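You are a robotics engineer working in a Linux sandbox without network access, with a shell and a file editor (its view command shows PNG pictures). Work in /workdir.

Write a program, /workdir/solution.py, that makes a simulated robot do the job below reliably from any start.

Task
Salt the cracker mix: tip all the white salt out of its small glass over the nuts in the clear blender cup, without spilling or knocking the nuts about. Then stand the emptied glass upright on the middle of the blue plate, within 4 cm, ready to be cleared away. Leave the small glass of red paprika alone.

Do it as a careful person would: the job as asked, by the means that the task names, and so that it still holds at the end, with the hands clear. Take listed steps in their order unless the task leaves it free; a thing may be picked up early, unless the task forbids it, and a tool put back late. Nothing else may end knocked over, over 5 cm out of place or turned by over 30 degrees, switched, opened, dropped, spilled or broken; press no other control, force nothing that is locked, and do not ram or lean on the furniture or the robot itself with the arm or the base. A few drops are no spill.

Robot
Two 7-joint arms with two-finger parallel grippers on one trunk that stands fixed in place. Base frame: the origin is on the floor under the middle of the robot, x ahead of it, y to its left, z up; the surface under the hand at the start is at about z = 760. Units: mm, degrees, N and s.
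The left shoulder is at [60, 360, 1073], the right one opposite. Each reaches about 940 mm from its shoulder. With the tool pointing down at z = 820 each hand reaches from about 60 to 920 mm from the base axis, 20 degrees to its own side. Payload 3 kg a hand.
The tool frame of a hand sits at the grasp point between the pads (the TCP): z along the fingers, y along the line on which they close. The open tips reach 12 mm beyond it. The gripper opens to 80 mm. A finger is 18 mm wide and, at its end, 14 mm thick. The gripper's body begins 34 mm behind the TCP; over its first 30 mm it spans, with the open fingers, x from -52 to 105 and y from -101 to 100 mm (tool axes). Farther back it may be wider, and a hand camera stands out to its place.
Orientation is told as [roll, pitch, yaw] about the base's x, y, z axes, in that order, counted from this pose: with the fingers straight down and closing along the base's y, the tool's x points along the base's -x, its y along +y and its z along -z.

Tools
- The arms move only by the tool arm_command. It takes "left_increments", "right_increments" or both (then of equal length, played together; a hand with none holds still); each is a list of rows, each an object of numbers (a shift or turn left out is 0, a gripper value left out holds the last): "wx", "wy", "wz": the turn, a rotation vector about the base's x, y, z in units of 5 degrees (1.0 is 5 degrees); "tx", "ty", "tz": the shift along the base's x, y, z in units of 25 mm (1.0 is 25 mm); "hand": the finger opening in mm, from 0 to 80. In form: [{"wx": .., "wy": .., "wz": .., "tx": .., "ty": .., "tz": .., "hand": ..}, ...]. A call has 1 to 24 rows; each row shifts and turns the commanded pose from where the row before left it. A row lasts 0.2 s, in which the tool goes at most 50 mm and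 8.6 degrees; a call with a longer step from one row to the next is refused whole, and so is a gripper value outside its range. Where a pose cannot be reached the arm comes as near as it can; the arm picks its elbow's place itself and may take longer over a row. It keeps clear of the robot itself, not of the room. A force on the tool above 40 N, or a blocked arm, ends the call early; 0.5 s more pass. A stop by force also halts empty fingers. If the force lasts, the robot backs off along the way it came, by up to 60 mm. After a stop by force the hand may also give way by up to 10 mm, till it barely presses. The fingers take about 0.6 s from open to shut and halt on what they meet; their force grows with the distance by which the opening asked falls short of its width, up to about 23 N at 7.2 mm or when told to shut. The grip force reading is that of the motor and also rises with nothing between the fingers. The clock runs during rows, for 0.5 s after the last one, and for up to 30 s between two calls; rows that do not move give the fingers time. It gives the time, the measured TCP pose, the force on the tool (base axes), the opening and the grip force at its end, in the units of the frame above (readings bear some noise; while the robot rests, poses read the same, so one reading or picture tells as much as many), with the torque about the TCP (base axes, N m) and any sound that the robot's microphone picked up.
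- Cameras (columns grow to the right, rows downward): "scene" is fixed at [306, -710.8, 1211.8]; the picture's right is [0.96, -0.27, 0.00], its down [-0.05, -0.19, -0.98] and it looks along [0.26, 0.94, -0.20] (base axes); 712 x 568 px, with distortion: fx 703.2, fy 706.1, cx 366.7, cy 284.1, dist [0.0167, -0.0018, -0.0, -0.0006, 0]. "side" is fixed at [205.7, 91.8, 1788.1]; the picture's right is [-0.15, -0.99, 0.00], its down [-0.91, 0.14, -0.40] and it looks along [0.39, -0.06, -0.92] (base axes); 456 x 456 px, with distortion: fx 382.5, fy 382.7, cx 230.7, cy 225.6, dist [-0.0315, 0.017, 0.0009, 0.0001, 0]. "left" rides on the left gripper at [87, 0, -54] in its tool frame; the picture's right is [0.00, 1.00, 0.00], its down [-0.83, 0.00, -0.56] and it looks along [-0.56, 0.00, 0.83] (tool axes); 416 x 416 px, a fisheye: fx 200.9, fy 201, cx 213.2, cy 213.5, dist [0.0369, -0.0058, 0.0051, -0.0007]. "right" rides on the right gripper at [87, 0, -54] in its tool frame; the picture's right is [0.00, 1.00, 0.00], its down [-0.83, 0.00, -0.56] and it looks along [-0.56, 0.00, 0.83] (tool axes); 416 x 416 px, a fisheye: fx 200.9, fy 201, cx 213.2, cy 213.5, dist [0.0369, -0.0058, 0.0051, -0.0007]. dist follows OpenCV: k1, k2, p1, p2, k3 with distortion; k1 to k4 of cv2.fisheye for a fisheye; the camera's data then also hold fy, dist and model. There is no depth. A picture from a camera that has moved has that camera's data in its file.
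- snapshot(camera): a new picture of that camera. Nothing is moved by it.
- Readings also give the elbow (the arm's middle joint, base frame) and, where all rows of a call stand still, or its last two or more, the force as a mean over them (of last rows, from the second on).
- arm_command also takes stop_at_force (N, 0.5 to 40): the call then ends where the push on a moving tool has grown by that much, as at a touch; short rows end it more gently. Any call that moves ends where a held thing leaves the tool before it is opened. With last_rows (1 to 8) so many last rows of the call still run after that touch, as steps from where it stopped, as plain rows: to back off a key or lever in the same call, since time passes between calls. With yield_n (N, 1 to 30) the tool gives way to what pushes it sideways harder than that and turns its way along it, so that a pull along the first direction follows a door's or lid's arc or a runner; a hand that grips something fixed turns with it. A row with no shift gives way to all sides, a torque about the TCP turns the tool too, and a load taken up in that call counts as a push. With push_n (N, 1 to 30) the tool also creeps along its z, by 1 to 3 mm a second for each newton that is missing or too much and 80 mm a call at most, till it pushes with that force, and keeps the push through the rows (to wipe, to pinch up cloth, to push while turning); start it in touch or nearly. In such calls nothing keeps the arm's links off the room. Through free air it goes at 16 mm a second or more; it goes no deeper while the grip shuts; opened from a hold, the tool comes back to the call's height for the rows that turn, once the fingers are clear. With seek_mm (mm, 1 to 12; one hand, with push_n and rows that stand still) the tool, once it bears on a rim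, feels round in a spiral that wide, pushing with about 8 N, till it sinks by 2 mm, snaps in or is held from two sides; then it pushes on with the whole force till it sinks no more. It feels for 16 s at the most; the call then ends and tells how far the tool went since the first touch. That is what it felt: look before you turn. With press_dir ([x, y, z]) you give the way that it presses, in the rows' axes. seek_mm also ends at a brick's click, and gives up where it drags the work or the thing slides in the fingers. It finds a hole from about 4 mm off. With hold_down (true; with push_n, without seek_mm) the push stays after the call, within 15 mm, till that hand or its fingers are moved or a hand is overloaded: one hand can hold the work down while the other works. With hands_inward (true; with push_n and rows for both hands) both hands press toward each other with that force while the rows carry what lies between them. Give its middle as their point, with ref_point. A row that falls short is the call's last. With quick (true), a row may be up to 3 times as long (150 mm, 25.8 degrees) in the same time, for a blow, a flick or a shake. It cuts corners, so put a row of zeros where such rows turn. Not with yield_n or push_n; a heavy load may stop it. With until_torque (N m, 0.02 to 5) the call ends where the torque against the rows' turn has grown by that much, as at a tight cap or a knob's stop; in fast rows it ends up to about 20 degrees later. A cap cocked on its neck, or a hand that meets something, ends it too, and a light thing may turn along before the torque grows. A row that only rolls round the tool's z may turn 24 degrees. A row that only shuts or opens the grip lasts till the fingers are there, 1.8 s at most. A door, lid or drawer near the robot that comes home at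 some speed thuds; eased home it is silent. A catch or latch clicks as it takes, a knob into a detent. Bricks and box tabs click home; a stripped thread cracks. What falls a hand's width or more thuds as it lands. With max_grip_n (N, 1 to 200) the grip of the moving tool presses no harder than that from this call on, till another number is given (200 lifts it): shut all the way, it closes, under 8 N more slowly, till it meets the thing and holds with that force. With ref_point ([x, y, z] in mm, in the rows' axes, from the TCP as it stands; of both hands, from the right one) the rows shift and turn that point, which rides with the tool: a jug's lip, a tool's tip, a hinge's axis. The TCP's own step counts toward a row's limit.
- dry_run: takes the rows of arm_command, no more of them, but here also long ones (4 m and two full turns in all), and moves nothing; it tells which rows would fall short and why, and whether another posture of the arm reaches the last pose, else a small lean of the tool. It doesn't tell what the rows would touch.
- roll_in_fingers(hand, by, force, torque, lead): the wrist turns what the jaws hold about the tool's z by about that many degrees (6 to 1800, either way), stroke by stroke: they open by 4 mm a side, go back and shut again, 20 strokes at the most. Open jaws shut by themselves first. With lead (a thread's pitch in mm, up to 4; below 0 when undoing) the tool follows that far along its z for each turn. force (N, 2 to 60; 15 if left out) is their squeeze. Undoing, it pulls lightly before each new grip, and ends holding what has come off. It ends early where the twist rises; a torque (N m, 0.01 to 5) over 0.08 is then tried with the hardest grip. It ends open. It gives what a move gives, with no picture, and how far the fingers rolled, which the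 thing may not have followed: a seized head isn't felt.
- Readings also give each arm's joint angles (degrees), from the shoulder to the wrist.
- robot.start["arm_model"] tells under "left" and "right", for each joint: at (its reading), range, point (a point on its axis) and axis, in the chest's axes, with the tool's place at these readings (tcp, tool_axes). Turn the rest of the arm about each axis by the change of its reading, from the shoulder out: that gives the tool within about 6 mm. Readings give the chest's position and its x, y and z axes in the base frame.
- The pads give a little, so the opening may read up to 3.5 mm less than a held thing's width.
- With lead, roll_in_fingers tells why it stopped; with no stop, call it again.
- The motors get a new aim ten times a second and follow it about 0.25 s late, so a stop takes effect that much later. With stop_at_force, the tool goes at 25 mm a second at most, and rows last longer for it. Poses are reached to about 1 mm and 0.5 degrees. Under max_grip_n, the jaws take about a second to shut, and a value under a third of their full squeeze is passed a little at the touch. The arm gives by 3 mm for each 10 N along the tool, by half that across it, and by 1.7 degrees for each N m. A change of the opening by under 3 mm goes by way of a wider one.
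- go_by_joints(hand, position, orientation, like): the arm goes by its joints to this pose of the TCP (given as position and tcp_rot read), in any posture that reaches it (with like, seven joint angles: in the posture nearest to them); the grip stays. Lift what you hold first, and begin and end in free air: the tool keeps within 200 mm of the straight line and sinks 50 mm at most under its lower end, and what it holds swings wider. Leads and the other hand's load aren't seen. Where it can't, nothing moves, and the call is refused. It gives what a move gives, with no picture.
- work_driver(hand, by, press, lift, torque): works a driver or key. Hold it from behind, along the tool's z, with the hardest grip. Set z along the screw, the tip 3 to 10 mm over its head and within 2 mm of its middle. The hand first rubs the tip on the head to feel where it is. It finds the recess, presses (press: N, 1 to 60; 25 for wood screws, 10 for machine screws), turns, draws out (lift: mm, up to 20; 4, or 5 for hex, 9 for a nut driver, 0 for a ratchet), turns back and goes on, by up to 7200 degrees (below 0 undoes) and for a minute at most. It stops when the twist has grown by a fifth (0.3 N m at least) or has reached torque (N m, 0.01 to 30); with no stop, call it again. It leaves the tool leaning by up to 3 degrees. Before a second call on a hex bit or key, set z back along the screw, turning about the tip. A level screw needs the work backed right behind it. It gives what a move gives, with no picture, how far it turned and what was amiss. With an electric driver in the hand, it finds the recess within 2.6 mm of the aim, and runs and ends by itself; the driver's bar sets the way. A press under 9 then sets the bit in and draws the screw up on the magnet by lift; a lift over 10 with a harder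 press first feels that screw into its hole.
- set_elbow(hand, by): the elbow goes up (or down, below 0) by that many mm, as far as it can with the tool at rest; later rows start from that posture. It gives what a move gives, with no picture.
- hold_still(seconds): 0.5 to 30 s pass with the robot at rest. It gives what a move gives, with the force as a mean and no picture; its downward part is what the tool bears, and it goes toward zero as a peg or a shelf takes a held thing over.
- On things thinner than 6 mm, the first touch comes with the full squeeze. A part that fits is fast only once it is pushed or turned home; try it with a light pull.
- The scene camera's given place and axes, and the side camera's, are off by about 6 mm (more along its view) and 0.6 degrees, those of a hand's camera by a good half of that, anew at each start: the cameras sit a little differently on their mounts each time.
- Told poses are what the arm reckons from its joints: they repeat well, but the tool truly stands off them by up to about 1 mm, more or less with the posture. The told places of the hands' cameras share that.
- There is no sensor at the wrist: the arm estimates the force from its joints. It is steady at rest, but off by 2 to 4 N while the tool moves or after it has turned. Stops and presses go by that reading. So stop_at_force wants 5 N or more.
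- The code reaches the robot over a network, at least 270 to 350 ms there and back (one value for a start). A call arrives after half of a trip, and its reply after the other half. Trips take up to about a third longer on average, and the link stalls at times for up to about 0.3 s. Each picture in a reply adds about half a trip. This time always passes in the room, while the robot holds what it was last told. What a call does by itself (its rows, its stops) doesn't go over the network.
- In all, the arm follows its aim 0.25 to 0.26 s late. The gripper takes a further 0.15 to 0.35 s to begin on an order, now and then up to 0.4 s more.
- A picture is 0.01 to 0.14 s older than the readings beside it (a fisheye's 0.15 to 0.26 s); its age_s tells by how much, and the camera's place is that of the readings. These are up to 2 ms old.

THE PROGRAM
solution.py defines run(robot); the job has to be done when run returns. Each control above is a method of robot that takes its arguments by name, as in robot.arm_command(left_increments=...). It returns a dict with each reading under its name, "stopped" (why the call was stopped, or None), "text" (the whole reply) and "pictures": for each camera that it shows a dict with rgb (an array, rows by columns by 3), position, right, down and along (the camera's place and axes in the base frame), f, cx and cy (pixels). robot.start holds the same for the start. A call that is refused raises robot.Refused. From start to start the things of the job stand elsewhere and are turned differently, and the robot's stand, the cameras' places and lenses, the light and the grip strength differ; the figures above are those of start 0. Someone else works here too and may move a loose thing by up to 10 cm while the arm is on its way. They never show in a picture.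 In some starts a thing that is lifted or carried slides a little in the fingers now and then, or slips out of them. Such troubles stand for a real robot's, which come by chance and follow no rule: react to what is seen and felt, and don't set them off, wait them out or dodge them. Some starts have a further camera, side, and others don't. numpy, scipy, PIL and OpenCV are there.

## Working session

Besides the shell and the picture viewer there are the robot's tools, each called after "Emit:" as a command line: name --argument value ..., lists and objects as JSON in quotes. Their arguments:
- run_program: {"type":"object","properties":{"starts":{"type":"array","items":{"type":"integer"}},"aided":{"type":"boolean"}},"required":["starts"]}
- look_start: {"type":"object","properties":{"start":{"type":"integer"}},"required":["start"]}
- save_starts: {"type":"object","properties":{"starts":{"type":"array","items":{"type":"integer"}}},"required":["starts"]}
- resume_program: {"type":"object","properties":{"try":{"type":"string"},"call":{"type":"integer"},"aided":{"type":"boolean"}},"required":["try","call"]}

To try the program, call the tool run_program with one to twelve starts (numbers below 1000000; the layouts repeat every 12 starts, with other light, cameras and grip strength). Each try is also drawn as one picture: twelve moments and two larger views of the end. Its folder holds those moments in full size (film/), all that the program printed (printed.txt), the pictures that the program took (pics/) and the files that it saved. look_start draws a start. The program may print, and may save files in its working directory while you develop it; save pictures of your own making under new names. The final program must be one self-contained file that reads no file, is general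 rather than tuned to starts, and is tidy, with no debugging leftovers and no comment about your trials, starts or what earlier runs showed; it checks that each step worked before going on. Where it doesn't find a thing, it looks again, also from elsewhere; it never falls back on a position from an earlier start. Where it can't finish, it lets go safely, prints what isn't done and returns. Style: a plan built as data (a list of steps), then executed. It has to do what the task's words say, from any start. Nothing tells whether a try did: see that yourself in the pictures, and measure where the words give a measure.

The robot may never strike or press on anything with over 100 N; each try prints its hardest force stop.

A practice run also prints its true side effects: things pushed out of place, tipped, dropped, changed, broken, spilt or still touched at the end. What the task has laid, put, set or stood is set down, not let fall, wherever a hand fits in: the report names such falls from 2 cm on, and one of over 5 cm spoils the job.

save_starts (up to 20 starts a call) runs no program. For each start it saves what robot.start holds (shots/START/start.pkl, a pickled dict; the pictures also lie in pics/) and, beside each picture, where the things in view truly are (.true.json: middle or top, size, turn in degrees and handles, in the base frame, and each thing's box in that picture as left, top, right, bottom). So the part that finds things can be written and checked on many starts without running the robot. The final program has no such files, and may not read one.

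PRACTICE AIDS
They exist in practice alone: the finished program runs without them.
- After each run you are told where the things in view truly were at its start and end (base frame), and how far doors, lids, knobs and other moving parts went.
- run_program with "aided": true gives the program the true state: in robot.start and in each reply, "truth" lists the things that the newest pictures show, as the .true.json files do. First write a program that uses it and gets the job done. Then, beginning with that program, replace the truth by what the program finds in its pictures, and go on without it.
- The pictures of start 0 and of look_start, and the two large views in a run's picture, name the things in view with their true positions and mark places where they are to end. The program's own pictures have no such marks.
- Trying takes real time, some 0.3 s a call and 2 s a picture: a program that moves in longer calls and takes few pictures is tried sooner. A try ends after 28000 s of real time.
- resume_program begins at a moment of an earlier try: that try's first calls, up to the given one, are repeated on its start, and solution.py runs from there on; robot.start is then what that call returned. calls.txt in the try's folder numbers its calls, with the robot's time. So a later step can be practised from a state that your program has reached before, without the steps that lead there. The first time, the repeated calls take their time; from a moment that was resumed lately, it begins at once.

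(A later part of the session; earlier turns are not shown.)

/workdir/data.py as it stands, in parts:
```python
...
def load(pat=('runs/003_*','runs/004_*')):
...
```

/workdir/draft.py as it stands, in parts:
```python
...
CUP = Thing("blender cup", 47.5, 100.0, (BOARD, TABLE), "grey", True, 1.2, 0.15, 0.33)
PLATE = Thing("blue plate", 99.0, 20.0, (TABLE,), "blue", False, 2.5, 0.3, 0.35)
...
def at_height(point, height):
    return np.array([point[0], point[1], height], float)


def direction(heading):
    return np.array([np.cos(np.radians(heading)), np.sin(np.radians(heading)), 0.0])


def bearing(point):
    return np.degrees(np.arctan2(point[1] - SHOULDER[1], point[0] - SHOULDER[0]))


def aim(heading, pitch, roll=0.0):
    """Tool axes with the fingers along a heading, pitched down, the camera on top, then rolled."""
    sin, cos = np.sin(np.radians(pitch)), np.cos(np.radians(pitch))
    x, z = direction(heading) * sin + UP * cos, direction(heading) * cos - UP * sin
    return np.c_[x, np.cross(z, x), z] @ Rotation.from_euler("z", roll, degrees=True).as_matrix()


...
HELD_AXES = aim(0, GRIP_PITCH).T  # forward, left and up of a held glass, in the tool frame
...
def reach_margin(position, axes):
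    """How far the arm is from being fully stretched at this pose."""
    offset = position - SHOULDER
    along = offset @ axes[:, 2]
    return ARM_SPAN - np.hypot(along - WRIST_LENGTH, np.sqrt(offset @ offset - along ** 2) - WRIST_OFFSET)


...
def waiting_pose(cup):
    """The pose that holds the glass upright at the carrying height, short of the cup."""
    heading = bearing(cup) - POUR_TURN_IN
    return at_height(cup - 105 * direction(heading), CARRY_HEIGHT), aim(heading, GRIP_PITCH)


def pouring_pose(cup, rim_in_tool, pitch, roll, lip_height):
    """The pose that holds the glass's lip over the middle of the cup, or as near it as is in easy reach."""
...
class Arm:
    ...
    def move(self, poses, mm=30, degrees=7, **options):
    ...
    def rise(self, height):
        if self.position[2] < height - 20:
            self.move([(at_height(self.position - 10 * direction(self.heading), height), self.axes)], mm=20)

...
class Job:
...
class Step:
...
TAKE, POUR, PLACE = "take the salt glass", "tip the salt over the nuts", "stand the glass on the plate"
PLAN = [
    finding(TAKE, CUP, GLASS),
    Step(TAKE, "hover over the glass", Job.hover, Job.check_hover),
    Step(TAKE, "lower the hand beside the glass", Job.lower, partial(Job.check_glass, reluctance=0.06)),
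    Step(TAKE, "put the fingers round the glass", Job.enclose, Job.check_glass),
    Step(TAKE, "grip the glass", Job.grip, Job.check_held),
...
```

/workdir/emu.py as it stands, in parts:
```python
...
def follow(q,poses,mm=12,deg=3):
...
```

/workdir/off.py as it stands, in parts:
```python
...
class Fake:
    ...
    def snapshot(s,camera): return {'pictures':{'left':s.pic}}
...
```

```bash
cd /workdir; cat > t26.py <<'E'
import numpy as np, draft as D, kin, emu
rim=D.HELD_AXES@[1,0,14]
D.LIP_LEEWAY=999
for cup in ([848,-99,888.],[848,-149,888.]):
  cup=np.array(cup)
  for ti in (30,23,16,8,0,-8,-16,-24,-32):
    D.POUR_TURN_IN=ti
    sh=[]
    for st in D.TILT+D.BRINK+D.TIP:
        D.REACH_RESERVE=-999
        p,a=D.pouring_pose(cup,rim,*st);sh.append(9-D.reach_margin(p,a))
    D.REACH_RESERVE=9
    q=np.array([25,59,-9,59,93,42,75.])
    P=[D.waiting_pose(cup)]+[D.pouring_pose(cup,rim,*st) for st in D.TILT+D.BRINK+D.TIP+D.RETURN]+[D.waiting_pose(cup)]
    q,o=emu.follow(q,P)
    print(cup[:2],ti,'shortfall',np.round(sh).astype(int),'min',o.min(0),'max',o.max(0),'end',q,'maxstep',np.abs(np.diff(o[:,:7],axis=0)).max().round())
E
python3 t26.py
```

```text
[848. -99.] 30 shortfall [ 5 17 18 17 15 10  4 -2] min [ 26.  44. -18.  39.  73.  30. -71.   0.] max [ 34.  73.  -4.  82. 103.  41.  74.   0.] end [ 27.  44.  -5.  82. 102.  35.  62.] maxstep 9.0
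[848. -99.] 23 shortfall [-4  9 11 10  9  5 -1 -5] min [ 26.  42. -19.  39.  71.  21. -70.   0.] max [ 36.  74.  -3.  84. 111.  40.  77.   0.] end [ 29.  42.  -3.  84. 111.  27.  57.] maxstep 8.0
[848. -99.] 16 shortfall [-11   2   5   5   5   2  -3  -6] min [ 26.  42. -21.  38.  67.  12. -66.   0.] max [ 37.  75.  -0.  84. 123.  39.  80.   0.] end [ 30.  42.  -1.  84. 122.  19.  50.] maxstep 6.0
[848. -99.] 8 shortfall [-17  -3   0   1   1  -1  -4  -5] min [ 26.  42. -20.  39.  56.   1. -52.   0.] max [ 39.  75.   9.  81. 142.  38.  88.   0.] end [ 32.  42.  -1.  80. 142.  11.  36.] maxstep 9.0
[848. -99.] 0 shortfall [-21  -8  -4  -2  -1  -2  -4  -4] min [ 26.  45. -19.  44.  19. -13.   1.   0.] max [ 47.  75.  19.  77. 161.  38. 105.   0.] end [ 46.  45. -18.  77. 161.   7.  31.] maxstep 35.0
[848. -99.] -8 shortfall [-26 -12  -7  -5  -3  -4  -5  -6] min [ 21.  48. -46.  38.  35. -27.  17.   0.] max [ 69.  78.  40.  75. 164.  38. 119.  46.] end [ 69.  58. -46.  75. 155.   4.  66.] maxstep 57.0
[848. -99.] -16 shortfall [-29 -15 -10  -7  -4  -4  -6  -8] min [ 26.  50. -72.  28.  58. -32.  31.   0.] max [ 75.  89.  39.  72. 164.  38. 119. 106.] end [ 75.  68. -52.  72. 128.  -4. 108.] maxstep 68.0
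[848. -99.] -24 shortfall [-31 -16 -10  -7  -4  -3  -5  -8] min [ 15.  51. -47.  22.  78. -33. -79.   0.] max [ 64.  86.  51.  69. 164.  38. 105. 148.] end [ 47.  64.  -1.  53.  94. -33. 105.] maxstep 29.0
[848. -99.] -32 shortfall [-29 -14  -8  -4  -1   0  -1  -4] min [ 15.  53. -43.  22.  77. -33. -56.   0.] max [ 59.  84.  55.  68. 164.  38. 102. 154.] end [ 41.  76.  18.  31.  95. -33.  86.] maxstep 36.0
[ 848. -149.] 30 shortfall [31 43 44 43 41 36 30 24] min [ 26.  49. -17.  38.  72.  30. -70.   0.] max [36. 74. -4. 74. 99. 41. 74.  0.] end [30. 49. -5. 74. 99. 35. 67.] maxstep 7.0
[ 848. -149.] 23 shortfall [22 35 37 36 35 31 25 21] min [ 26.  47. -19.  37.  71.  22. -66.   0.] max [ 38.  75.  -3.  77. 107.  40.  80.   0.] end [ 32.  47.  -3.  77. 107.  26.  63.] maxstep 8.0
[ 848. -149.] 16 shortfall [15 28 31 31 31 28 23 20] min [ 26.  47. -21.  35.  67.  14. -59.   0.] max [ 40.  76.  -1.  76. 117.  39.  88.   0.] end [ 33.  47.  -1.  76. 116.  17.  56.] maxstep 8.0
[ 848. -149.] 8 shortfall [ 9 23 26 27 27 25 22 21] min [ 26.  48. -22.  34.  57.   3. -45.   0.] max [ 41.  78.   3.  73. 134.  39. 102.   0.] end [ 34.  48.   1.  72. 134.   7.  43.] maxstep 9.0
[ 848. -149.] 0 shortfall [ 5 18 22 24 25 24 22 22] min [ 26.  50. -26.  38.  27. -12.  -4.   0.] max [ 48.  78.  20.  71. 154.  38. 119.   0.] end [ 47.  51. -16.  67. 154.   3.  38.] maxstep 39.0
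[ 848. -149.] -8 shortfall [ 0 14 19 21 23 22 21 20] min [ 26.  51. -70.  32.  73. -23.   8.   0.] max [ 75.  93.  23.  71. 164.  38. 119.  30.] end [ 75.  68. -54.  71. 134.   6.  98.] maxstep 49.0
[ 848. -149.] -16 shortfall [-3 11 16 19 22 22 20 18] min [ 26.  52. -86.  28.  65. -33.  34.   0.] max [ 74.  99.  41.  69. 164.  38. 119.  98.] end [ 66.  65. -34.  64. 102. -13. 119.] maxstep 53.0
[ 848. -149.] -24 shortfall [-5 10 16 19 22 23 21 18] min [ 16.  53. -36.  22.  79. -33. -72.   0.] max [ 56.  86.  56.  67. 162.  38. 106. 158.] end [ 42.  74.  17.  33.  94. -33.  85.] maxstep 32.0
[ 848. -149.] -32 shortfall [-3 12 18 22 25 26 25 22] min [ 18.  54. -26.  22.  76. -33. -65.   0.] max [ 51.  85.  51.  66. 152.  38.  88. 166.] end [ 40.  77.  20.  30.  96. -33.  80.] maxstep 51.0
```

```bash
cd /workdir; cat > shift.py <<'E'

# ---- temporary shift ----
_PL=np.array([(448,185),(511,-88),(477,379),(443,107),(502,-38),(454,132),(545,-51),(520,-109),(512,59),(452,58),(480,180),(525,-162)])
_SH={0:30,1:34,5:34,8:38,9:38,2:42,3:42,7:46};_S=[None];_pp=pouring_pose;_gl0=Job.glance_at_plate
def _gl(self):
    _gl0(self);_S[0]=_SH[int(np.linalg.norm(_PL-self.places[PLATE][:2],axis=1).argmin())];print('shift',_S[0])
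Job.glance_at_plate=_gl
def pouring_pose(cup,rim,pitch,roll,lip):
    p,a=_pp(cup,rim,pitch,roll,lip)
    less={25:16,70:3,135:3,150:8,158:11}.get(roll,0)
    return p-(_S[0]-less)*direction(bearing(cup)),a
E
cat draft.py wrap.py shift.py > solution.py
```

```text
(no output)
```

Emit:
run_program --starts '[240,241,245,248,249,242,243,247]'

```text
start 240: the program ran to its end; ended at 63 s after 29 calls; force stops 0; side effects: none; picture: runs/012_start240/film.png
truly, at the start (base frame, mm): salt glass middle [731.0, 79.0, 816.0], turned -10.0 degrees; blender cup middle [748.0, -49.0, 838.0], turned -90.0 degrees; side plate top [448.0, 185.0, 766.0], turned 20.0 degrees
truly, at the end (base frame, mm): salt glass middle [449.0, 186.0, 794.0], turned -16.0 degrees; blender cup middle [748.0, -49.0, 838.0], turned -90.0 degrees; side plate top [448.0, 185.0, 766.0], turned 20.0 degrees; side plate middle [448.0, 185.0, 770.0], turned 20.0 degrees; blender beater middle [660.0, 370.0, 788.0], turned to -0.0 degrees (shut 0.0, open 360.0); black blender lid middle [660.0, 370.0, 783.0], turned -70.0 degrees; macadamia nut middle [724.0, -30.0, 865.0], turned 160.0 degrees; macadamia nut middle [736.0, -17.0, 861.0], turned 24.0 degrees; macadamia nut middle [718.0, -47.0, 867.0], turned 6.0 degrees; macadamia nut middle [742.0, -27.0, 854.0], turned 9.0 degrees; macadamia nut middle [753.0, -14.0, 864.0], turned 174.0 degrees; macadamia nut middle [741.0, -44.0, 860.0], turned 29.0 degrees; macadamia nut middle [760.0, -19.0, 850.0], turned -136.0 degrees; macadamia nut middle [720.0, -71.0, 861.0], turned 117.0 degrees; macadamia nut middle [732.0, -61.0, 859.0], turned 166.0 degrees; macadamia nut middle [758.0, -32.0, 860.0], turned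 38.0 degrees
truly, parts that move: blender beater turns from 0 (shut) to 360 (open) degrees: -0 at the start, -0 to -0 on the way, -0 at the end
shift 30
Done: the salt is on the nuts, and its glass stands on the middle of the plate.

start 241: the program ran to its end; ended at 62 s after 29 calls; force stops 0; side effects: none; picture: runs/012_start241/film.png
truly, at the start (base frame, mm): salt glass middle [746.0, 39.0, 816.0], turned 167.0 degrees; blender cup middle [798.0, -49.0, 838.0], turned -90.0 degrees; side plate top [511.0, -88.0, 766.0], turned 6.0 degrees; sponge middle [675.0, -435.0, 776.0]
truly, at the end (base frame, mm): salt glass middle [509.0, -89.0, 794.0], turned 144.0 degrees; blender cup middle [798.0, -49.0, 838.0], turned -90.0 degrees; side plate top [511.0, -88.0, 766.0], turned 6.0 degrees; side plate middle [511.0, -88.0, 770.0], turned 6.0 degrees; macadamia nut middle [768.0, -47.0, 867.0], turned 6.0 degrees; macadamia nut middle [770.0, -71.0, 861.0], turned 117.0 degrees; macadamia nut middle [774.0, -30.0, 865.0], turned 160.0 degrees; macadamia nut middle [782.0, -61.0, 859.0], turned 166.0 degrees; macadamia nut middle [788.0, -81.0, 862.0], turned 95.0 degrees; macadamia nut middle [786.0, -17.0, 861.0], turned 24.0 degrees; teaspoon middle [747.0, -153.0, 795.0], turned 36.0 degrees; macadamia nut middle [791.0, -44.0, 860.0], turned 29.0 degrees; macadamia nut middle [792.0, -27.0, 854.0], turned 9.0 degrees; macadamia nut middle [802.0, -66.0, 862.0], turned 26.0 degrees; macadamia nut middle [804.0, -86.0, 871.0], turned 177.0 degrees; macadamia nut middle [803.0, -14.0, 864.0], turned 174.0 degrees
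shift 34
Done: the salt is on the nuts, and its glass stands on the middle of the plate.

start 245: the program ran to its end; ended at 63 s after 29 calls; force stops 0; side effects: none; picture: runs/012_start245/film.png
truly, at the start (base frame, mm): salt glass middle [734.0, 40.0, 816.0], turned 102.0 degrees; blender cup middle [798.0, -99.0, 838.0], turned -90.0 degrees; side plate top [454.0, 132.0, 766.0], turned -21.0 degrees; macadamia nut middle [768.0, -97.0, 867.0], turned 6.0 degrees; macadamia nut middle [770.0, -121.0, 861.0], turned 117.0 degrees; macadamia nut middle [788.0, -132.0, 862.0], turned 95.0 degrees; macadamia nut middle [804.0, -136.0, 871.0], turned 177.0 degrees; macadamia nut middle [774.0, -81.0, 865.0], turned 160.0 degrees; macadamia nut middle [782.0, -111.0, 859.0], turned 166.0 degrees; macadamia nut middle [802.0, -116.0, 862.0], turned 25.0 degrees; macadamia nut middle [791.0, -94.0, 860.0], turned 30.0 degrees; macadamia nut middle [824.0, -131.0, 870.0], turned 39.0 degrees; macadamia nut middle [822.0, -110.0, 868.0], turned -2.0 degrees; macadamia nut middle [786.0, -68.0, 861.0], turned 24.0 degrees; macadamia nut middle [821.0, -93.0, 868.0], turned -2.0 degrees; macadamia nut middle [792.0, -77.0, 854.0], turned 9.0 degrees
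truly, at the end (base frame, mm): salt glass middle [459.0, 128.0, 794.0], turned 92.0 degrees; blender cup middle [798.0, -99.0, 838.0], turned -90.0 degrees; side plate top [454.0, 132.0, 766.0], turned -21.0 degrees; side plate middle [454.0, 132.0, 770.0], turned -21.0 degrees; blender beater middle [710.0, 320.0, 788.0], turned to -0.0 degrees (shut 0.0, open 360.0); black blender lid middle [710.0, 320.0, 783.0], turned -70.0 degrees; macadamia nut middle [774.0, -81.0, 865.0], turned 161.0 degrees; macadamia nut middle [786.0, -68.0, 861.0], turned 24.0 degrees; macadamia nut middle [768.0, -97.0, 866.0], turned 6.0 degrees; macadamia nut middle [770.0, -121.0, 861.0], turned 117.0 degrees; macadamia nut middle [788.0, -132.0, 862.0], turned 95.0 degrees; macadamia nut middle [804.0, -136.0, 871.0], turned 177.0 degrees; macadamia nut middle [792.0, -77.0, 854.0], turned 9.0 degrees; macadamia nut middle [803.0, -64.0, 864.0], turned 174.0 degrees; macadamia nut middle [782.0, -112.0, 859.0], turned 166.0 degrees; macadamia nut middle [791.0, -94.0, 860.0], turned 29.0 degrees
truly, parts that move: blender beater turns from 0 (shut) to 360 (open) degrees: -0 at the start, -0 to -0 on the way, -0 at the end
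shift 34
Done: the salt is on the nuts, and its glass stands on the middle of the plate.

start 248: the program ran to its end; ended at 63 s after 29 calls; force stops 0; side effects: none; picture: runs/012_start248/film.png
truly, at the start (base frame, mm): salt glass middle [796.0, -5.0, 816.0], turned 54.0 degrees; blender cup middle [798.0, -99.0, 838.0], turned -90.0 degrees; side plate top [512.0, 59.0, 766.0], turned -23.0 degrees; blender beater middle [710.0, 320.0, 788.0], turned to -0.0 degrees (shut 0.0, open 360.0); black blender lid middle [710.0, 320.0, 783.0], turned -70.0 degrees
truly, at the end (base frame, mm): salt glass middle [514.0, 59.0, 794.0], turned 42.0 degrees; blender cup middle [798.0, -99.0, 838.0], turned -90.0 degrees; side plate top [512.0, 59.0, 766.0], turned -23.0 degrees; side plate middle [512.0, 59.0, 770.0], turned -23.0 degrees; macadamia nut middle [774.0, -81.0, 865.0], turned 160.0 degrees; macadamia nut middle [768.0, -97.0, 867.0], turned 6.0 degrees; macadamia nut middle [786.0, -68.0, 861.0], turned 24.0 degrees; macadamia nut middle [792.0, -77.0, 854.0], turned 9.0 degrees; macadamia nut middle [803.0, -64.0, 864.0], turned 174.0 degrees; macadamia nut middle [770.0, -121.0, 861.0], turned 117.0 degrees; macadamia nut middle [791.0, -94.0, 860.0], turned 29.0 degrees; macadamia nut middle [782.0, -112.0, 859.0], turned 166.0 degrees; macadamia nut middle [810.0, -69.0, 850.0], turned -136.0 degrees; blender beater middle [710.0, 320.0, 788.0], turned to -0.0 degrees (shut 0.0, open 360.0); macadamia nut middle [808.0, -83.0, 860.0], turned 38.0 degrees; black blender lid middle [710.0, 320.0, 783.0], turned -70.0 degrees
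truly, parts that move: blender beater turns from 0 (shut) to 360 (open) degrees: -0 at the start, -0 to -0 on the way, -0 at the end
shift 38
Done: the salt is on the nuts, and its glass stands on the middle of the plate.

start 249: the program ran to its end; ended at 68 s after 31 calls; force stops 0; side effects: none; picture: runs/012_start249/film.png
truly, at the start (base frame, mm): salt glass middle [851.0, 32.0, 816.0], turned 52.0 degrees; blender cup middle [798.0, -99.0, 838.0], turned -90.0 degrees; side plate top [452.0, 58.0, 766.0], turned -107.0 degrees
truly, at the end (base frame, mm): salt glass middle [454.0, 57.0, 794.0], turned 33.0 degrees; blender cup middle [798.0, -99.0, 838.0], turned -90.0 degrees; side plate top [452.0, 58.0, 766.0], turned -107.0 degrees; macadamia nut middle [774.0, -81.0, 865.0], turned 160.0 degrees; macadamia nut middle [768.0, -97.0, 867.0], turned 6.0 degrees; macadamia nut middle [786.0, -68.0, 861.0], turned 24.0 degrees; side plate middle [452.0, 58.0, 770.0], turned -107.0 degrees; macadamia nut middle [803.0, -64.0, 864.0], turned 174.0 degrees; macadamia nut middle [792.0, -77.0, 854.0], turned 9.0 degrees; macadamia nut middle [791.0, -94.0, 860.0], turned 29.0 degrees; macadamia nut middle [770.0, -121.0, 861.0], turned 117.0 degrees; macadamia nut middle [782.0, -112.0, 859.0], turned 166.0 degrees; macadamia nut middle [808.0, -83.0, 860.0], turned 39.0 degrees; macadamia nut middle [810.0, -69.0, 850.0], turned -136.0 degrees; macadamia nut middle [822.0, -69.0, 861.0], turned -33.0 degrees; macadamia nut middle [809.0, -97.0, 857.0], turned 50.0 degrees
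truly, parts that move: blender beater turns from 0 (shut) to 360 (open) degrees: -0 at the start, -0 to -0 on the way, -0 at the end
shift 38
Done: the salt is on the nuts, and its glass stands on the middle of the plate.

start 242: the program ran to its end; ended at 68 s after 29 calls; force stops 0; side effects: none; picture: runs/012_start242/film.png
truly, at the start (base frame, mm): salt glass middle [881.0, 53.0, 816.0], turned 34.0 degrees; blender cup middle [798.0, -49.0, 838.0], turned -90.0 degrees; side plate top [477.0, 379.0, 766.0], turned 83.0 degrees; blender beater middle [710.0, 370.0, 788.0], turned to -0.0 degrees (shut 0.0, open 360.0); black blender lid middle [710.0, 370.0, 783.0], turned -70.0 degrees; side plate middle [477.0, 379.0, 770.0], turned 83.0 degrees
truly, at the end (base frame, mm): salt glass middle [477.0, 382.0, 794.0], turned 62.0 degrees; blender cup middle [798.0, -49.0, 838.0], turned -90.0 degrees; side plate top [477.0, 379.0, 766.0], turned 83.0 degrees; side plate middle [477.0, 379.0, 770.0], turned 83.0 degrees; blender beater middle [710.0, 370.0, 788.0], turned to -0.0 degrees (shut 0.0, open 360.0); black blender lid middle [710.0, 370.0, 783.0], turned -70.0 degrees; wooden spatula middle [670.0, 640.0, 766.0], turned -82.0 degrees; pulse button middle [817.0, 484.0, 804.0], slid to -0.0 (shut 0.0, open 3.0); blender switch middle [809.0, 528.0, 804.0], turned to 0.0 degrees (shut 0.0, open 60.0)
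truly, parts that move: blender beater turns from 0 (shut) to 360 (open) degrees: -0 at the start, -0 to -0 on the way, -0 at the end; pulse button slides from 0 (shut) to 3 (open) mm: -0 at the start, -0 to -0 on the way, -0 at the end; blender switch turns from 0 (shut) to 60 (open) degrees: 0 at the start, 0 to 0 on the way, 0 at the end; blender drive turns from 0 (shut) to 360 (open) degrees: 0 at the start, 0 to 0 on the way, 0 at the end
shift 42
Done: the salt is on the nuts, and its glass stands on the middle of the plate.

start 243: the program ran to its end; ended at 62 s after 29 calls; force stops 0; side effects: none; picture: runs/012_start243/film.png
truly, at the start (base frame, mm): salt glass middle [823.0, -56.0, 816.0], turned -26.0 degrees; blender cup middle [798.0, -149.0, 838.0], turned -90.0 degrees; side plate top [443.0, 107.0, 766.0], turned -157.0 degrees; macadamia nut middle [768.0, -147.0, 867.0], turned 6.0 degrees; macadamia nut middle [788.0, -181.0, 862.0], turned 95.0 degrees; macadamia nut middle [804.0, -186.0, 871.0], turned 177.0 degrees; macadamia nut middle [782.0, -161.0, 859.0], turned 166.0 degrees; macadamia nut middle [774.0, -131.0, 865.0], turned 160.0 degrees; macadamia nut middle [802.0, -166.0, 862.0], turned 25.0 degrees; macadamia nut middle [824.0, -180.0, 870.0], turned 39.0 degrees; macadamia nut middle [791.0, -144.0, 860.0], turned 30.0 degrees; macadamia nut middle [822.0, -160.0, 868.0], turned -2.0 degrees; macadamia nut middle [821.0, -143.0, 868.0], turned -2.0 degrees; macadamia nut middle [809.0, -147.0, 857.0], turned 50.0 degrees; macadamia nut middle [808.0, -132.0, 861.0], turned 39.0 degrees; macadamia nut middle [803.0, -114.0, 864.0], turned 174.0 degrees
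truly, at the end (base frame, mm): salt glass middle [445.0, 108.0, 794.0], turned -28.0 degrees; blender cup middle [798.0, -149.0, 838.0], turned -90.0 degrees; side plate top [443.0, 107.0, 766.0], turned -157.0 degrees; side plate middle [443.0, 107.0, 770.0], turned -157.0 degrees; blender beater middle [710.0, 270.0, 788.0], turned to -0.0 degrees (shut 0.0, open 360.0); black blender lid middle [710.0, 270.0, 783.0], turned -70.0 degrees; macadamia nut middle [768.0, -147.0, 867.0], turned 6.0 degrees; macadamia nut middle [788.0, -181.0, 862.0], turned 95.0 degrees; macadamia nut middle [804.0, -186.0, 871.0], turned 177.0 degrees; macadamia nut middle [782.0, -161.0, 859.0], turned 166.0 degrees; macadamia nut middle [774.0, -130.0, 865.0], turned 160.0 degrees; macadamia nut middle [802.0, -166.0, 862.0], turned 26.0 degrees; macadamia nut middle [823.0, -180.0, 870.0], turned 40.0 degrees; macadamia nut middle [791.0, -144.0, 860.0], turned 29.0 degrees; macadamia nut middle [822.0, -160.0, 868.0], turned -2.0 degrees; macadamia nut middle [821.0, -143.0, 868.0], turned -2.0 degrees
truly, parts that move: blender beater turns from 0 (shut) to 360 (open) degrees: -0 at the start, -0 to -0 on the way, -0 at the end
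shift 42
Done: the salt is on the nuts, and its glass stands on the middle of the plate.

start 247: the program ran to its end; ended at 68 s after 31 calls; force stops 0; side effects: none; picture: runs/012_start247/film.png
truly, at the start (base frame, mm): salt glass middle [723.0, -22.0, 816.0], turned -51.0 degrees; blender cup middle [798.0, -149.0, 838.0], turned -90.0 degrees; side plate top [520.0, -109.0, 766.0], turned 91.0 degrees; macadamia nut middle [770.0, -171.0, 861.0], turned 117.0 degrees; macadamia nut middle [768.0, -147.0, 867.0], turned 6.0 degrees; macadamia nut middle [788.0, -182.0, 862.0], turned 95.0 degrees; macadamia nut middle [774.0, -131.0, 865.0], turned 160.0 degrees; macadamia nut middle [782.0, -161.0, 859.0], turned 166.0 degrees; macadamia nut middle [804.0, -186.0, 871.0], turned 177.0 degrees; side plate middle [520.0, -109.0, 770.0], turned 91.0 degrees; macadamia nut middle [791.0, -144.0, 860.0], turned 30.0 degrees; macadamia nut middle [802.0, -166.0, 862.0], turned 25.0 degrees; macadamia nut middle [786.0, -118.0, 861.0], turned 24.0 degrees; macadamia nut middle [824.0, -181.0, 870.0], turned 39.0 degrees
truly, at the end (base frame, mm): salt glass middle [521.0, -112.0, 794.0], turned -70.0 degrees; blender cup middle [798.0, -149.0, 838.0], turned -90.0 degrees; side plate top [520.0, -109.0, 766.0], turned 91.0 degrees; macadamia nut middle [768.0, -147.0, 867.0], turned 6.0 degrees; macadamia nut middle [774.0, -131.0, 865.0], turned 160.0 degrees; macadamia nut middle [770.0, -171.0, 861.0], turned 117.0 degrees; macadamia nut middle [786.0, -118.0, 861.0], turned 24.0 degrees; macadamia nut middle [782.0, -162.0, 859.0], turned 166.0 degrees; macadamia nut middle [791.0, -144.0, 860.0], turned 29.0 degrees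; macadamia nut middle [788.0, -182.0, 862.0], turned 95.0 degrees; macadamia nut middle [803.0, -114.0, 864.0], turned 174.0 degrees; macadamia nut middle [792.0, -127.0, 854.0], turned 9.0 degrees; macadamia nut middle [804.0, -186.0, 871.0], turned 177.0 degrees; macadamia nut middle [802.0, -166.0, 862.0], turned 26.0 degrees; macadamia nut middle [808.0, -133.0, 860.0], turned 39.0 degrees; macadamia nut middle [821.0, -143.0, 868.0], turned -2.0 degrees
shift 46
Done: the salt is on the nuts, and its glass stands on the middle of the plate.
```

View /workdir/runs/012_start247/film.png

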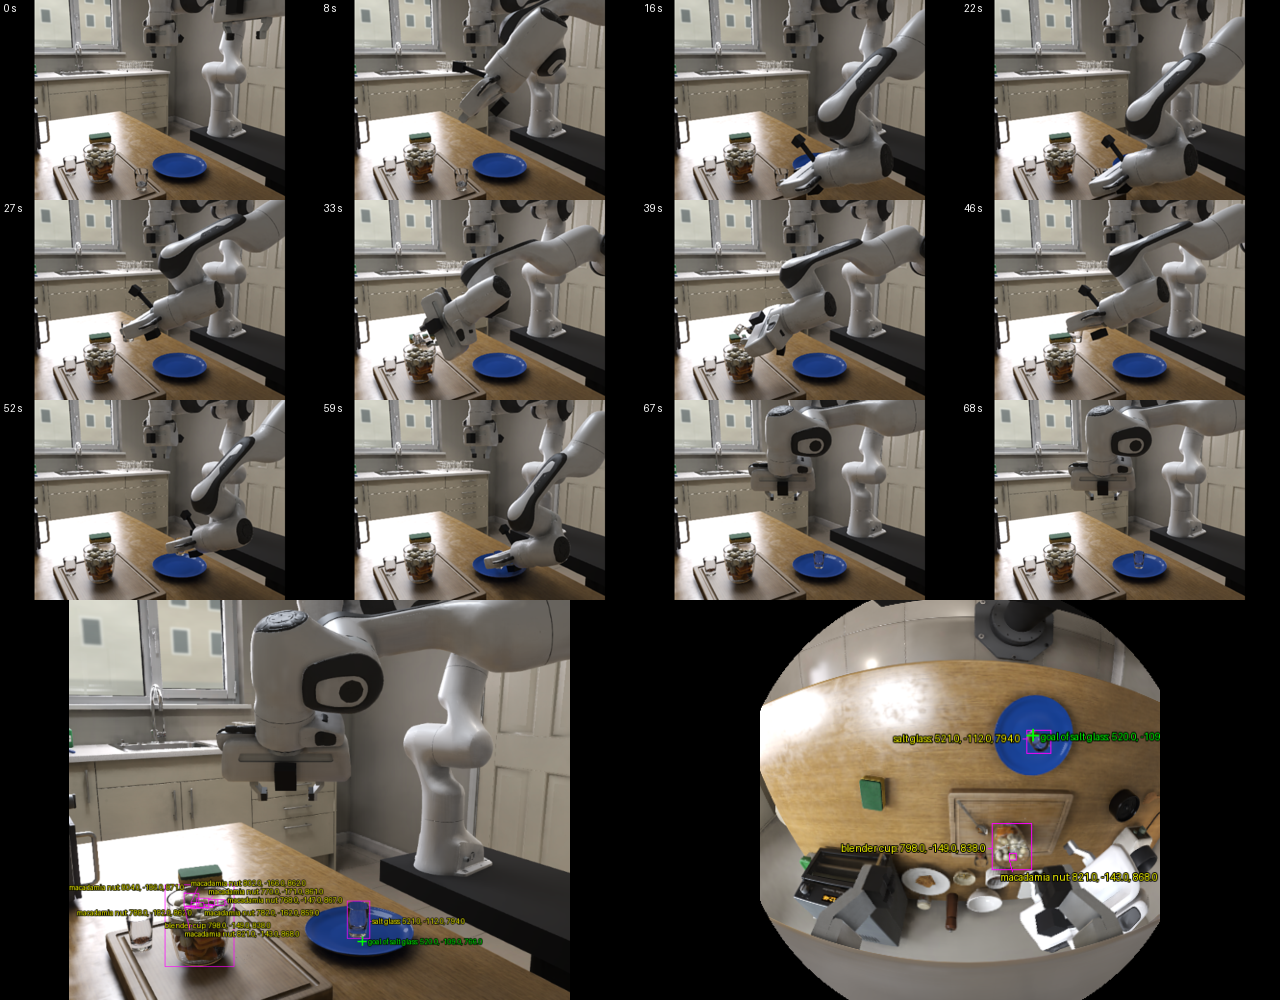

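```bash
cd /workdir; cat > t27.py <<'E'
import pickle,cv2,numpy as np,sys
ims=[]
for d in sys.argv[1:]:
    log=pickle.load(open(d+'/log.pkl','rb'))
    row=[]
    for tag,c,r,*_ in log:
        if tag.startswith(('carry the glass to the cup','turn')):
            im=r['pictures'][c]['rgb'][60:340,70:350,::-1].copy();im=cv2.resize(im,None,fx=1.7,fy=1.7,interpolation=cv2.INTER_CUBIC)
            cv2.putText(im,d[-3:]+' '+tag[:8],(5,25),0,0.7,(0,255,255),2);row.append(im)
    ims.append(np.vstack(row[-2:]))
cv2.imwrite('v/z.png',np.hstack(ims))
E
python3 t27.py runs/012_start24{1,8,3,7}; ls runs/012_start247/film
```

```text
00_0s.png
01_8s.png
02_16s.png
03_22s.png
04_27s.png
05_33s.png
06_39s.png
07_46s.png
08_52s.png
09_59s.png
10_67s.png
11_68s.png
```

View /workdir/v/z.png

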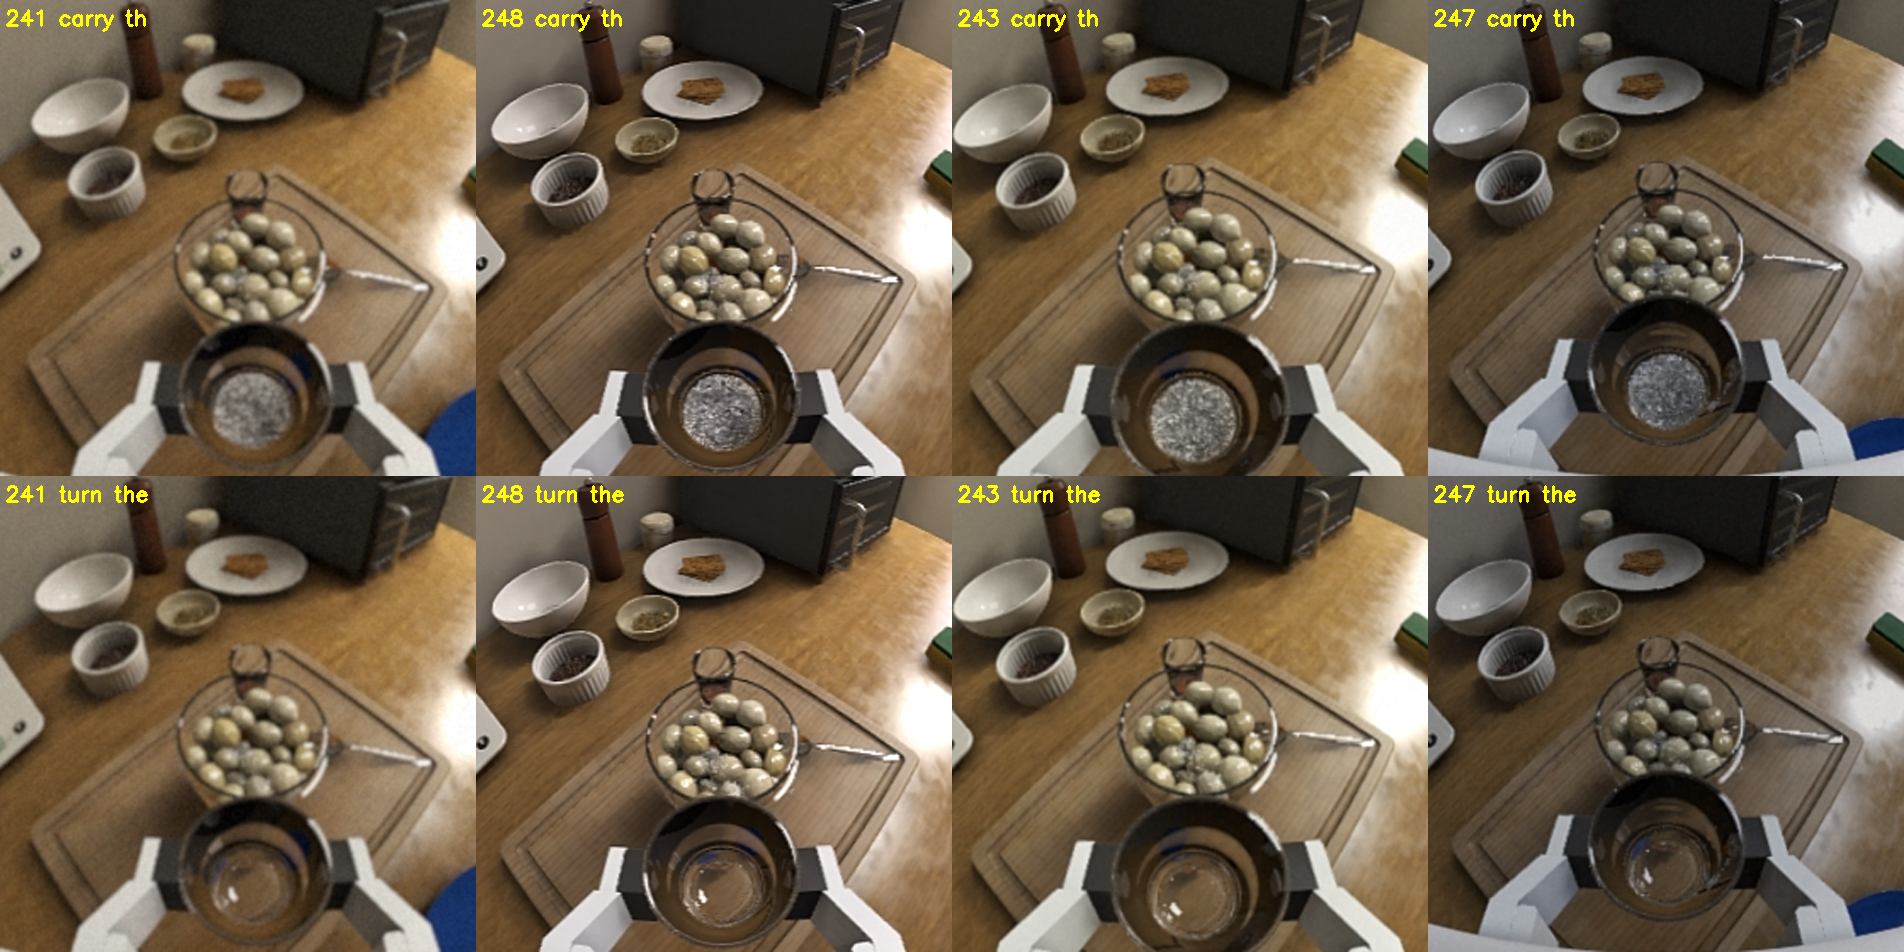

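```bash
cd /workdir; sed -i 's/^_SH=.*_S=\[None\]/_SH={0:0,1:90,5:54,8:46,7:0};_S=[None]/; s/    return p-(_S\[0\]-less)\*/    return p-max(_S[0]-less,0)*/' shift.py; cat >> shift.py <<'E'
_ip=Job.inspect_plate
def _after(job):
    cup=job.places[CUP]
    job.arm.rise(1000)
    h=bearing(cup)-25
    job.arm.move([(at_height(cup-150*direction(h),1000),aim(h,35)),(at_height(cup-135*direction(h),900),aim(h,35))])
    job.arm.robot.snapshot(camera='left')
    job.arm.move([(at_height(cup-135*direction(h),950),aim(h,35)),(at_height(cup-25*direction(h),935),aim(h,35))])
    job.arm.robot.snapshot(camera='left')
    job.arm.rise(1000)
PLAN.append(Step(PLACE,'after',_after,lambda j:None))
E
grep _SH shift.py; cat draft.py wrap.py shift.py > solution.py
```

```text
_SH={0:0,1:90,5:54,8:46,7:0};_S=[None];_pp=pouring_pose;_gl0=Job.glance_at_plate
    _gl0(self);_S[0]=_SH[int(np.linalg.norm(_PL-self.places[PLATE][:2],axis=1).argmin())];print('shift',_S[0])
```

Emit:
run_program --starts '[252,253,257,260]'

```text
start 252: the program ran to its end; ended at 72 s after 35 calls; force stops 0; side effects: none; picture: runs/013_start252/film.png
truly, at the start (base frame, mm): salt glass middle [731.0, 79.0, 816.0], turned -10.0 degrees; blender cup middle [748.0, -49.0, 838.0], turned -90.0 degrees; side plate top [448.0, 185.0, 766.0], turned 20.0 degrees; macadamia nut middle [754.0, -86.0, 871.0], turned 177.0 degrees; macadamia nut middle [738.0, -82.0, 862.0], turned 95.0 degrees; macadamia nut middle [720.0, -71.0, 861.0], turned 117.0 degrees; macadamia nut middle [718.0, -47.0, 867.0], turned 6.0 degrees; macadamia nut middle [774.0, -81.0, 870.0], turned 39.0 degrees; macadamia nut middle [732.0, -61.0, 859.0], turned 166.0 degrees; macadamia nut middle [752.0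, -66.0, 862.0], turned 25.0 degrees; macadamia nut middle [772.0, -60.0, 868.0], turned -2.0 degrees; macadamia nut middle [724.0, -31.0, 865.0], turned 160.0 degrees; macadamia nut middle [741.0, -44.0, 860.0], turned 30.0 degrees; macadamia nut middle [771.0, -43.0, 868.0], turned -2.0 degrees; macadamia nut middle [759.0, -47.0, 857.0], turned 50.0 degrees; macadamia nut middle [758.0, -33.0, 861.0], turned 39.0 degrees
truly, at the end (base frame, mm): salt glass middle [449.0, 185.0, 794.0], turned -12.0 degrees; blender cup middle [748.0, -49.0, 838.0], turned -90.0 degrees; side plate top [448.0, 185.0, 766.0], turned 20.0 degrees; macadamia nut middle [724.0, -30.0, 865.0], turned 160.0 degrees; macadamia nut middle [718.0, -47.0, 866.0], turned 6.0 degrees; macadamia nut middle [753.0, -14.0, 864.0], turned 174.0 degrees; macadamia nut middle [771.0, -43.0, 868.0], turned -2.0 degrees; macadamia nut middle [736.0, -18.0, 861.0], turned 24.0 degrees; macadamia nut middle [741.0, -44.0, 860.0], turned 30.0 degrees; macadamia nut middle [758.0, -33.0, 860.0], turned 38.0 degrees; macadamia nut middle [772.0, -60.0, 868.0], turned -2.0 degrees; macadamia nut middle [772.0, -19.0, 861.0], turned -33.0 degrees; macadamia nut middle [754.0, -86.0, 871.0], turned 177.0 degrees; macadamia nut middle [753.0, -66.0, 862.0], turned 26.0 degrees; macadamia nut middle [742.0, -27.0, 853.0], turned 10.0 degrees; macadamia nut middle [732.0, -62.0, 859.0], turned 166.0 degrees
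truly, parts that move: blender beater turns from 0 (shut) to 360 (open) degrees: -0 at the start, -0 to -0 on the way, -0 at the end
shift 0
Done: the salt is on the nuts, and its glass stands on the middle of the plate.

start 253: the program ran to its end; ended at 73 s after 35 calls; force stops 0; side effects: spilled 5 ml or g; something was spilt; picture: runs/013_start253/film.png
truly, at the start (base frame, mm): salt glass middle [746.0, 39.0, 816.0], turned 167.0 degrees; blender cup middle [798.0, -49.0, 838.0], turned -90.0 degrees; side plate top [511.0, -88.0, 766.0], turned 6.0 degrees
truly, at the end (base frame, mm): salt glass middle [513.0, -89.0, 794.0], turned 145.0 degrees; blender cup middle [798.0, -49.0, 838.0], turned -90.0 degrees; side plate top [511.0, -88.0, 766.0], turned 6.0 degrees; macadamia nut middle [774.0, -31.0, 865.0], turned 160.0 degrees; macadamia nut middle [768.0, -47.0, 867.0], turned 6.0 degrees; macadamia nut middle [803.0, -14.0, 864.0], turned 174.0 degrees; macadamia nut middle [786.0, -17.0, 861.0], turned 24.0 degrees; macadamia nut middle [821.0, -43.0, 868.0], turned -2.0 degrees; macadamia nut middle [791.0, -44.0, 860.0], turned 30.0 degrees; macadamia nut middle [808.0, -32.0, 861.0], turned 39.0 degrees; macadamia nut middle [822.0, -60.0, 868.0], turned -2.0 degrees; macadamia nut middle [822.0, -19.0, 861.0], turned -33.0 degrees; macadamia nut middle [802.0, -66.0, 862.0], turned 25.0 degrees; macadamia nut middle [804.0, -86.0, 871.0], turned 177.0 degrees; macadamia nut middle [782.0, -61.0, 859.0], turned 166.0 degrees; macadamia nut middle [792.0, -27.0, 854.0], turned 9.0 degrees
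shift 90
Done: the salt is on the nuts, and its glass stands on the middle of the plate.

start 257: the program ran to its end; ended at 77 s after 35 calls; force stops 0; side effects: spilled 4 ml or g; something was spilt; picture: runs/013_start257/film.png
truly, at the start (base frame, mm): salt glass middle [734.0, 40.0, 816.0], turned 102.0 degrees; blender cup middle [798.0, -99.0, 838.0], turned -90.0 degrees; side plate top [454.0, 132.0, 766.0], turned -21.0 degrees; macadamia nut middle [768.0, -97.0, 867.0], turned 6.0 degrees; macadamia nut middle [770.0, -121.0, 861.0], turned 117.0 degrees; macadamia nut middle [774.0, -81.0, 865.0], turned 160.0 degrees; macadamia nut middle [804.0, -136.0, 871.0], turned 177.0 degrees; macadamia nut middle [788.0, -132.0, 862.0], turned 95.0 degrees; macadamia nut middle [782.0, -111.0, 859.0], turned 166.0 degrees; macadamia nut middle [802.0, -116.0, 862.0], turned 25.0 degrees; macadamia nut middle [791.0, -94.0, 860.0], turned 30.0 degrees; macadamia nut middle [824.0, -131.0, 870.0], turned 39.0 degrees; macadamia nut middle [786.0, -68.0, 861.0], turned 24.0 degrees; macadamia nut middle [822.0, -110.0, 868.0], turned -2.0 degrees; macadamia nut middle [821.0, -93.0, 868.0], turned -2.0 degrees; macadamia nut middle [803.0, -64.0, 864.0], turned 174.0 degrees
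truly, at the end (base frame, mm): salt glass middle [456.0, 131.0, 794.0], turned 93.0 degrees; blender cup middle [798.0, -99.0, 838.0], turned -90.0 degrees; side plate top [454.0, 132.0, 766.0], turned -21.0 degrees; macadamia nut middle [774.0, -81.0, 865.0], turned 160.0 degrees; macadamia nut middle [768.0, -97.0, 867.0], turned 6.0 degrees; macadamia nut middle [803.0, -64.0, 864.0], turned 174.0 degrees; macadamia nut middle [821.0, -93.0, 868.0], turned -2.0 degrees; macadamia nut middle [786.0, -68.0, 861.0], turned 24.0 degrees; macadamia nut middle [791.0, -94.0, 860.0], turned 29.0 degrees; macadamia nut middle [808.0, -83.0, 860.0], turned 39.0 degrees; macadamia nut middle [822.0, -110.0, 868.0], turned -2.0 degrees; macadamia nut middle [822.0, -69.0, 861.0], turned -33.0 degrees; macadamia nut middle [802.0, -116.0, 862.0], turned 26.0 degrees; macadamia nut middle [804.0, -136.0, 871.0], turned 177.0 degrees; macadamia nut middle [836.0, -86.0, 864.0], turned 121.0 degrees; macadamia nut middle [792.0, -77.0, 854.0], turned 9.0 degrees
truly, parts that move: blender beater turns from 0 (shut) to 360 (open) degrees: -0 at the start, -0 to -0 on the way, -0 at the end
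shift 54
Done: the salt is on the nuts, and its glass stands on the middle of the plate.

start 260: the program ran to its end; ended at 73 s after 35 calls; force stops 0; side effects: none; picture: runs/013_start260/film.png
truly, at the start (base frame, mm): salt glass middle [796.0, -5.0, 816.0], turned 54.0 degrees; blender cup middle [798.0, -99.0, 838.0], turned -90.0 degrees; side plate top [512.0, 59.0, 766.0], turned -23.0 degrees; macadamia nut middle [768.0, -97.0, 867.0], turned 6.0 degrees; macadamia nut middle [770.0, -121.0, 861.0], turned 117.0 degrees; macadamia nut middle [774.0, -81.0, 865.0], turned 160.0 degrees; macadamia nut middle [788.0, -132.0, 862.0], turned 95.0 degrees
truly, at the end (base frame, mm): salt glass middle [514.0, 57.0, 794.0], turned 42.0 degrees; blender cup middle [798.0, -99.0, 838.0], turned -90.0 degrees; side plate top [512.0, 59.0, 766.0], turned -23.0 degrees; macadamia nut middle [774.0, -81.0, 865.0], turned 160.0 degrees; macadamia nut middle [768.0, -97.0, 867.0], turned 6.0 degrees; macadamia nut middle [803.0, -64.0, 864.0], turned 174.0 degrees; macadamia nut middle [821.0, -93.0, 868.0], turned -2.0 degrees; macadamia nut middle [786.0, -68.0, 861.0], turned 24.0 degrees; macadamia nut middle [791.0, -94.0, 860.0], turned 29.0 degrees; macadamia nut middle [808.0, -83.0, 860.0], turned 39.0 degrees; macadamia nut middle [822.0, -110.0, 868.0], turned -2.0 degrees; macadamia nut middle [822.0, -69.0, 861.0], turned -33.0 degrees; macadamia nut middle [802.0, -116.0, 862.0], turned 26.0 degrees; macadamia nut middle [836.0, -86.0, 864.0], turned 121.0 degrees; macadamia nut middle [792.0, -77.0, 854.0], turned 9.0 degrees; macadamia nut middle [804.0, -136.0, 871.0], turned 177.0 degrees
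truly, parts that move: blender beater turns from 0 (shut) to 360 (open) degrees: -0 at the start, -0 to -0 on the way, -0 at the end
shift 46
Done: the salt is on the nuts, and its glass stands on the middle of the plate.
```

```bash
cd /workdir; ls runs/013_start252/pics | tail -6; python3 - <<'E'
import glob,cv2,numpy as np
cols=[]
for s in (252,260,257,253):
    f=sorted(glob.glob(f'runs/013_start{s}/pics/*left*.png'))[-2:]
    ims=[cv2.resize(cv2.imread(x)[70:350,70:350],None,fx=1.75,fy=1.75,interpolation=cv2.INTER_CUBIC) for x in f]
    cv2.putText(ims[0],str(s),(5,25),0,0.8,(0,255,255),2)
    cols.append(np.vstack(ims))
cv2.imwrite('v/z.png',np.hstack(cols))
E
```

```text
037_left.json
037_left.png
041_left.json
041_left.png
044_left.json
044_left.png
```

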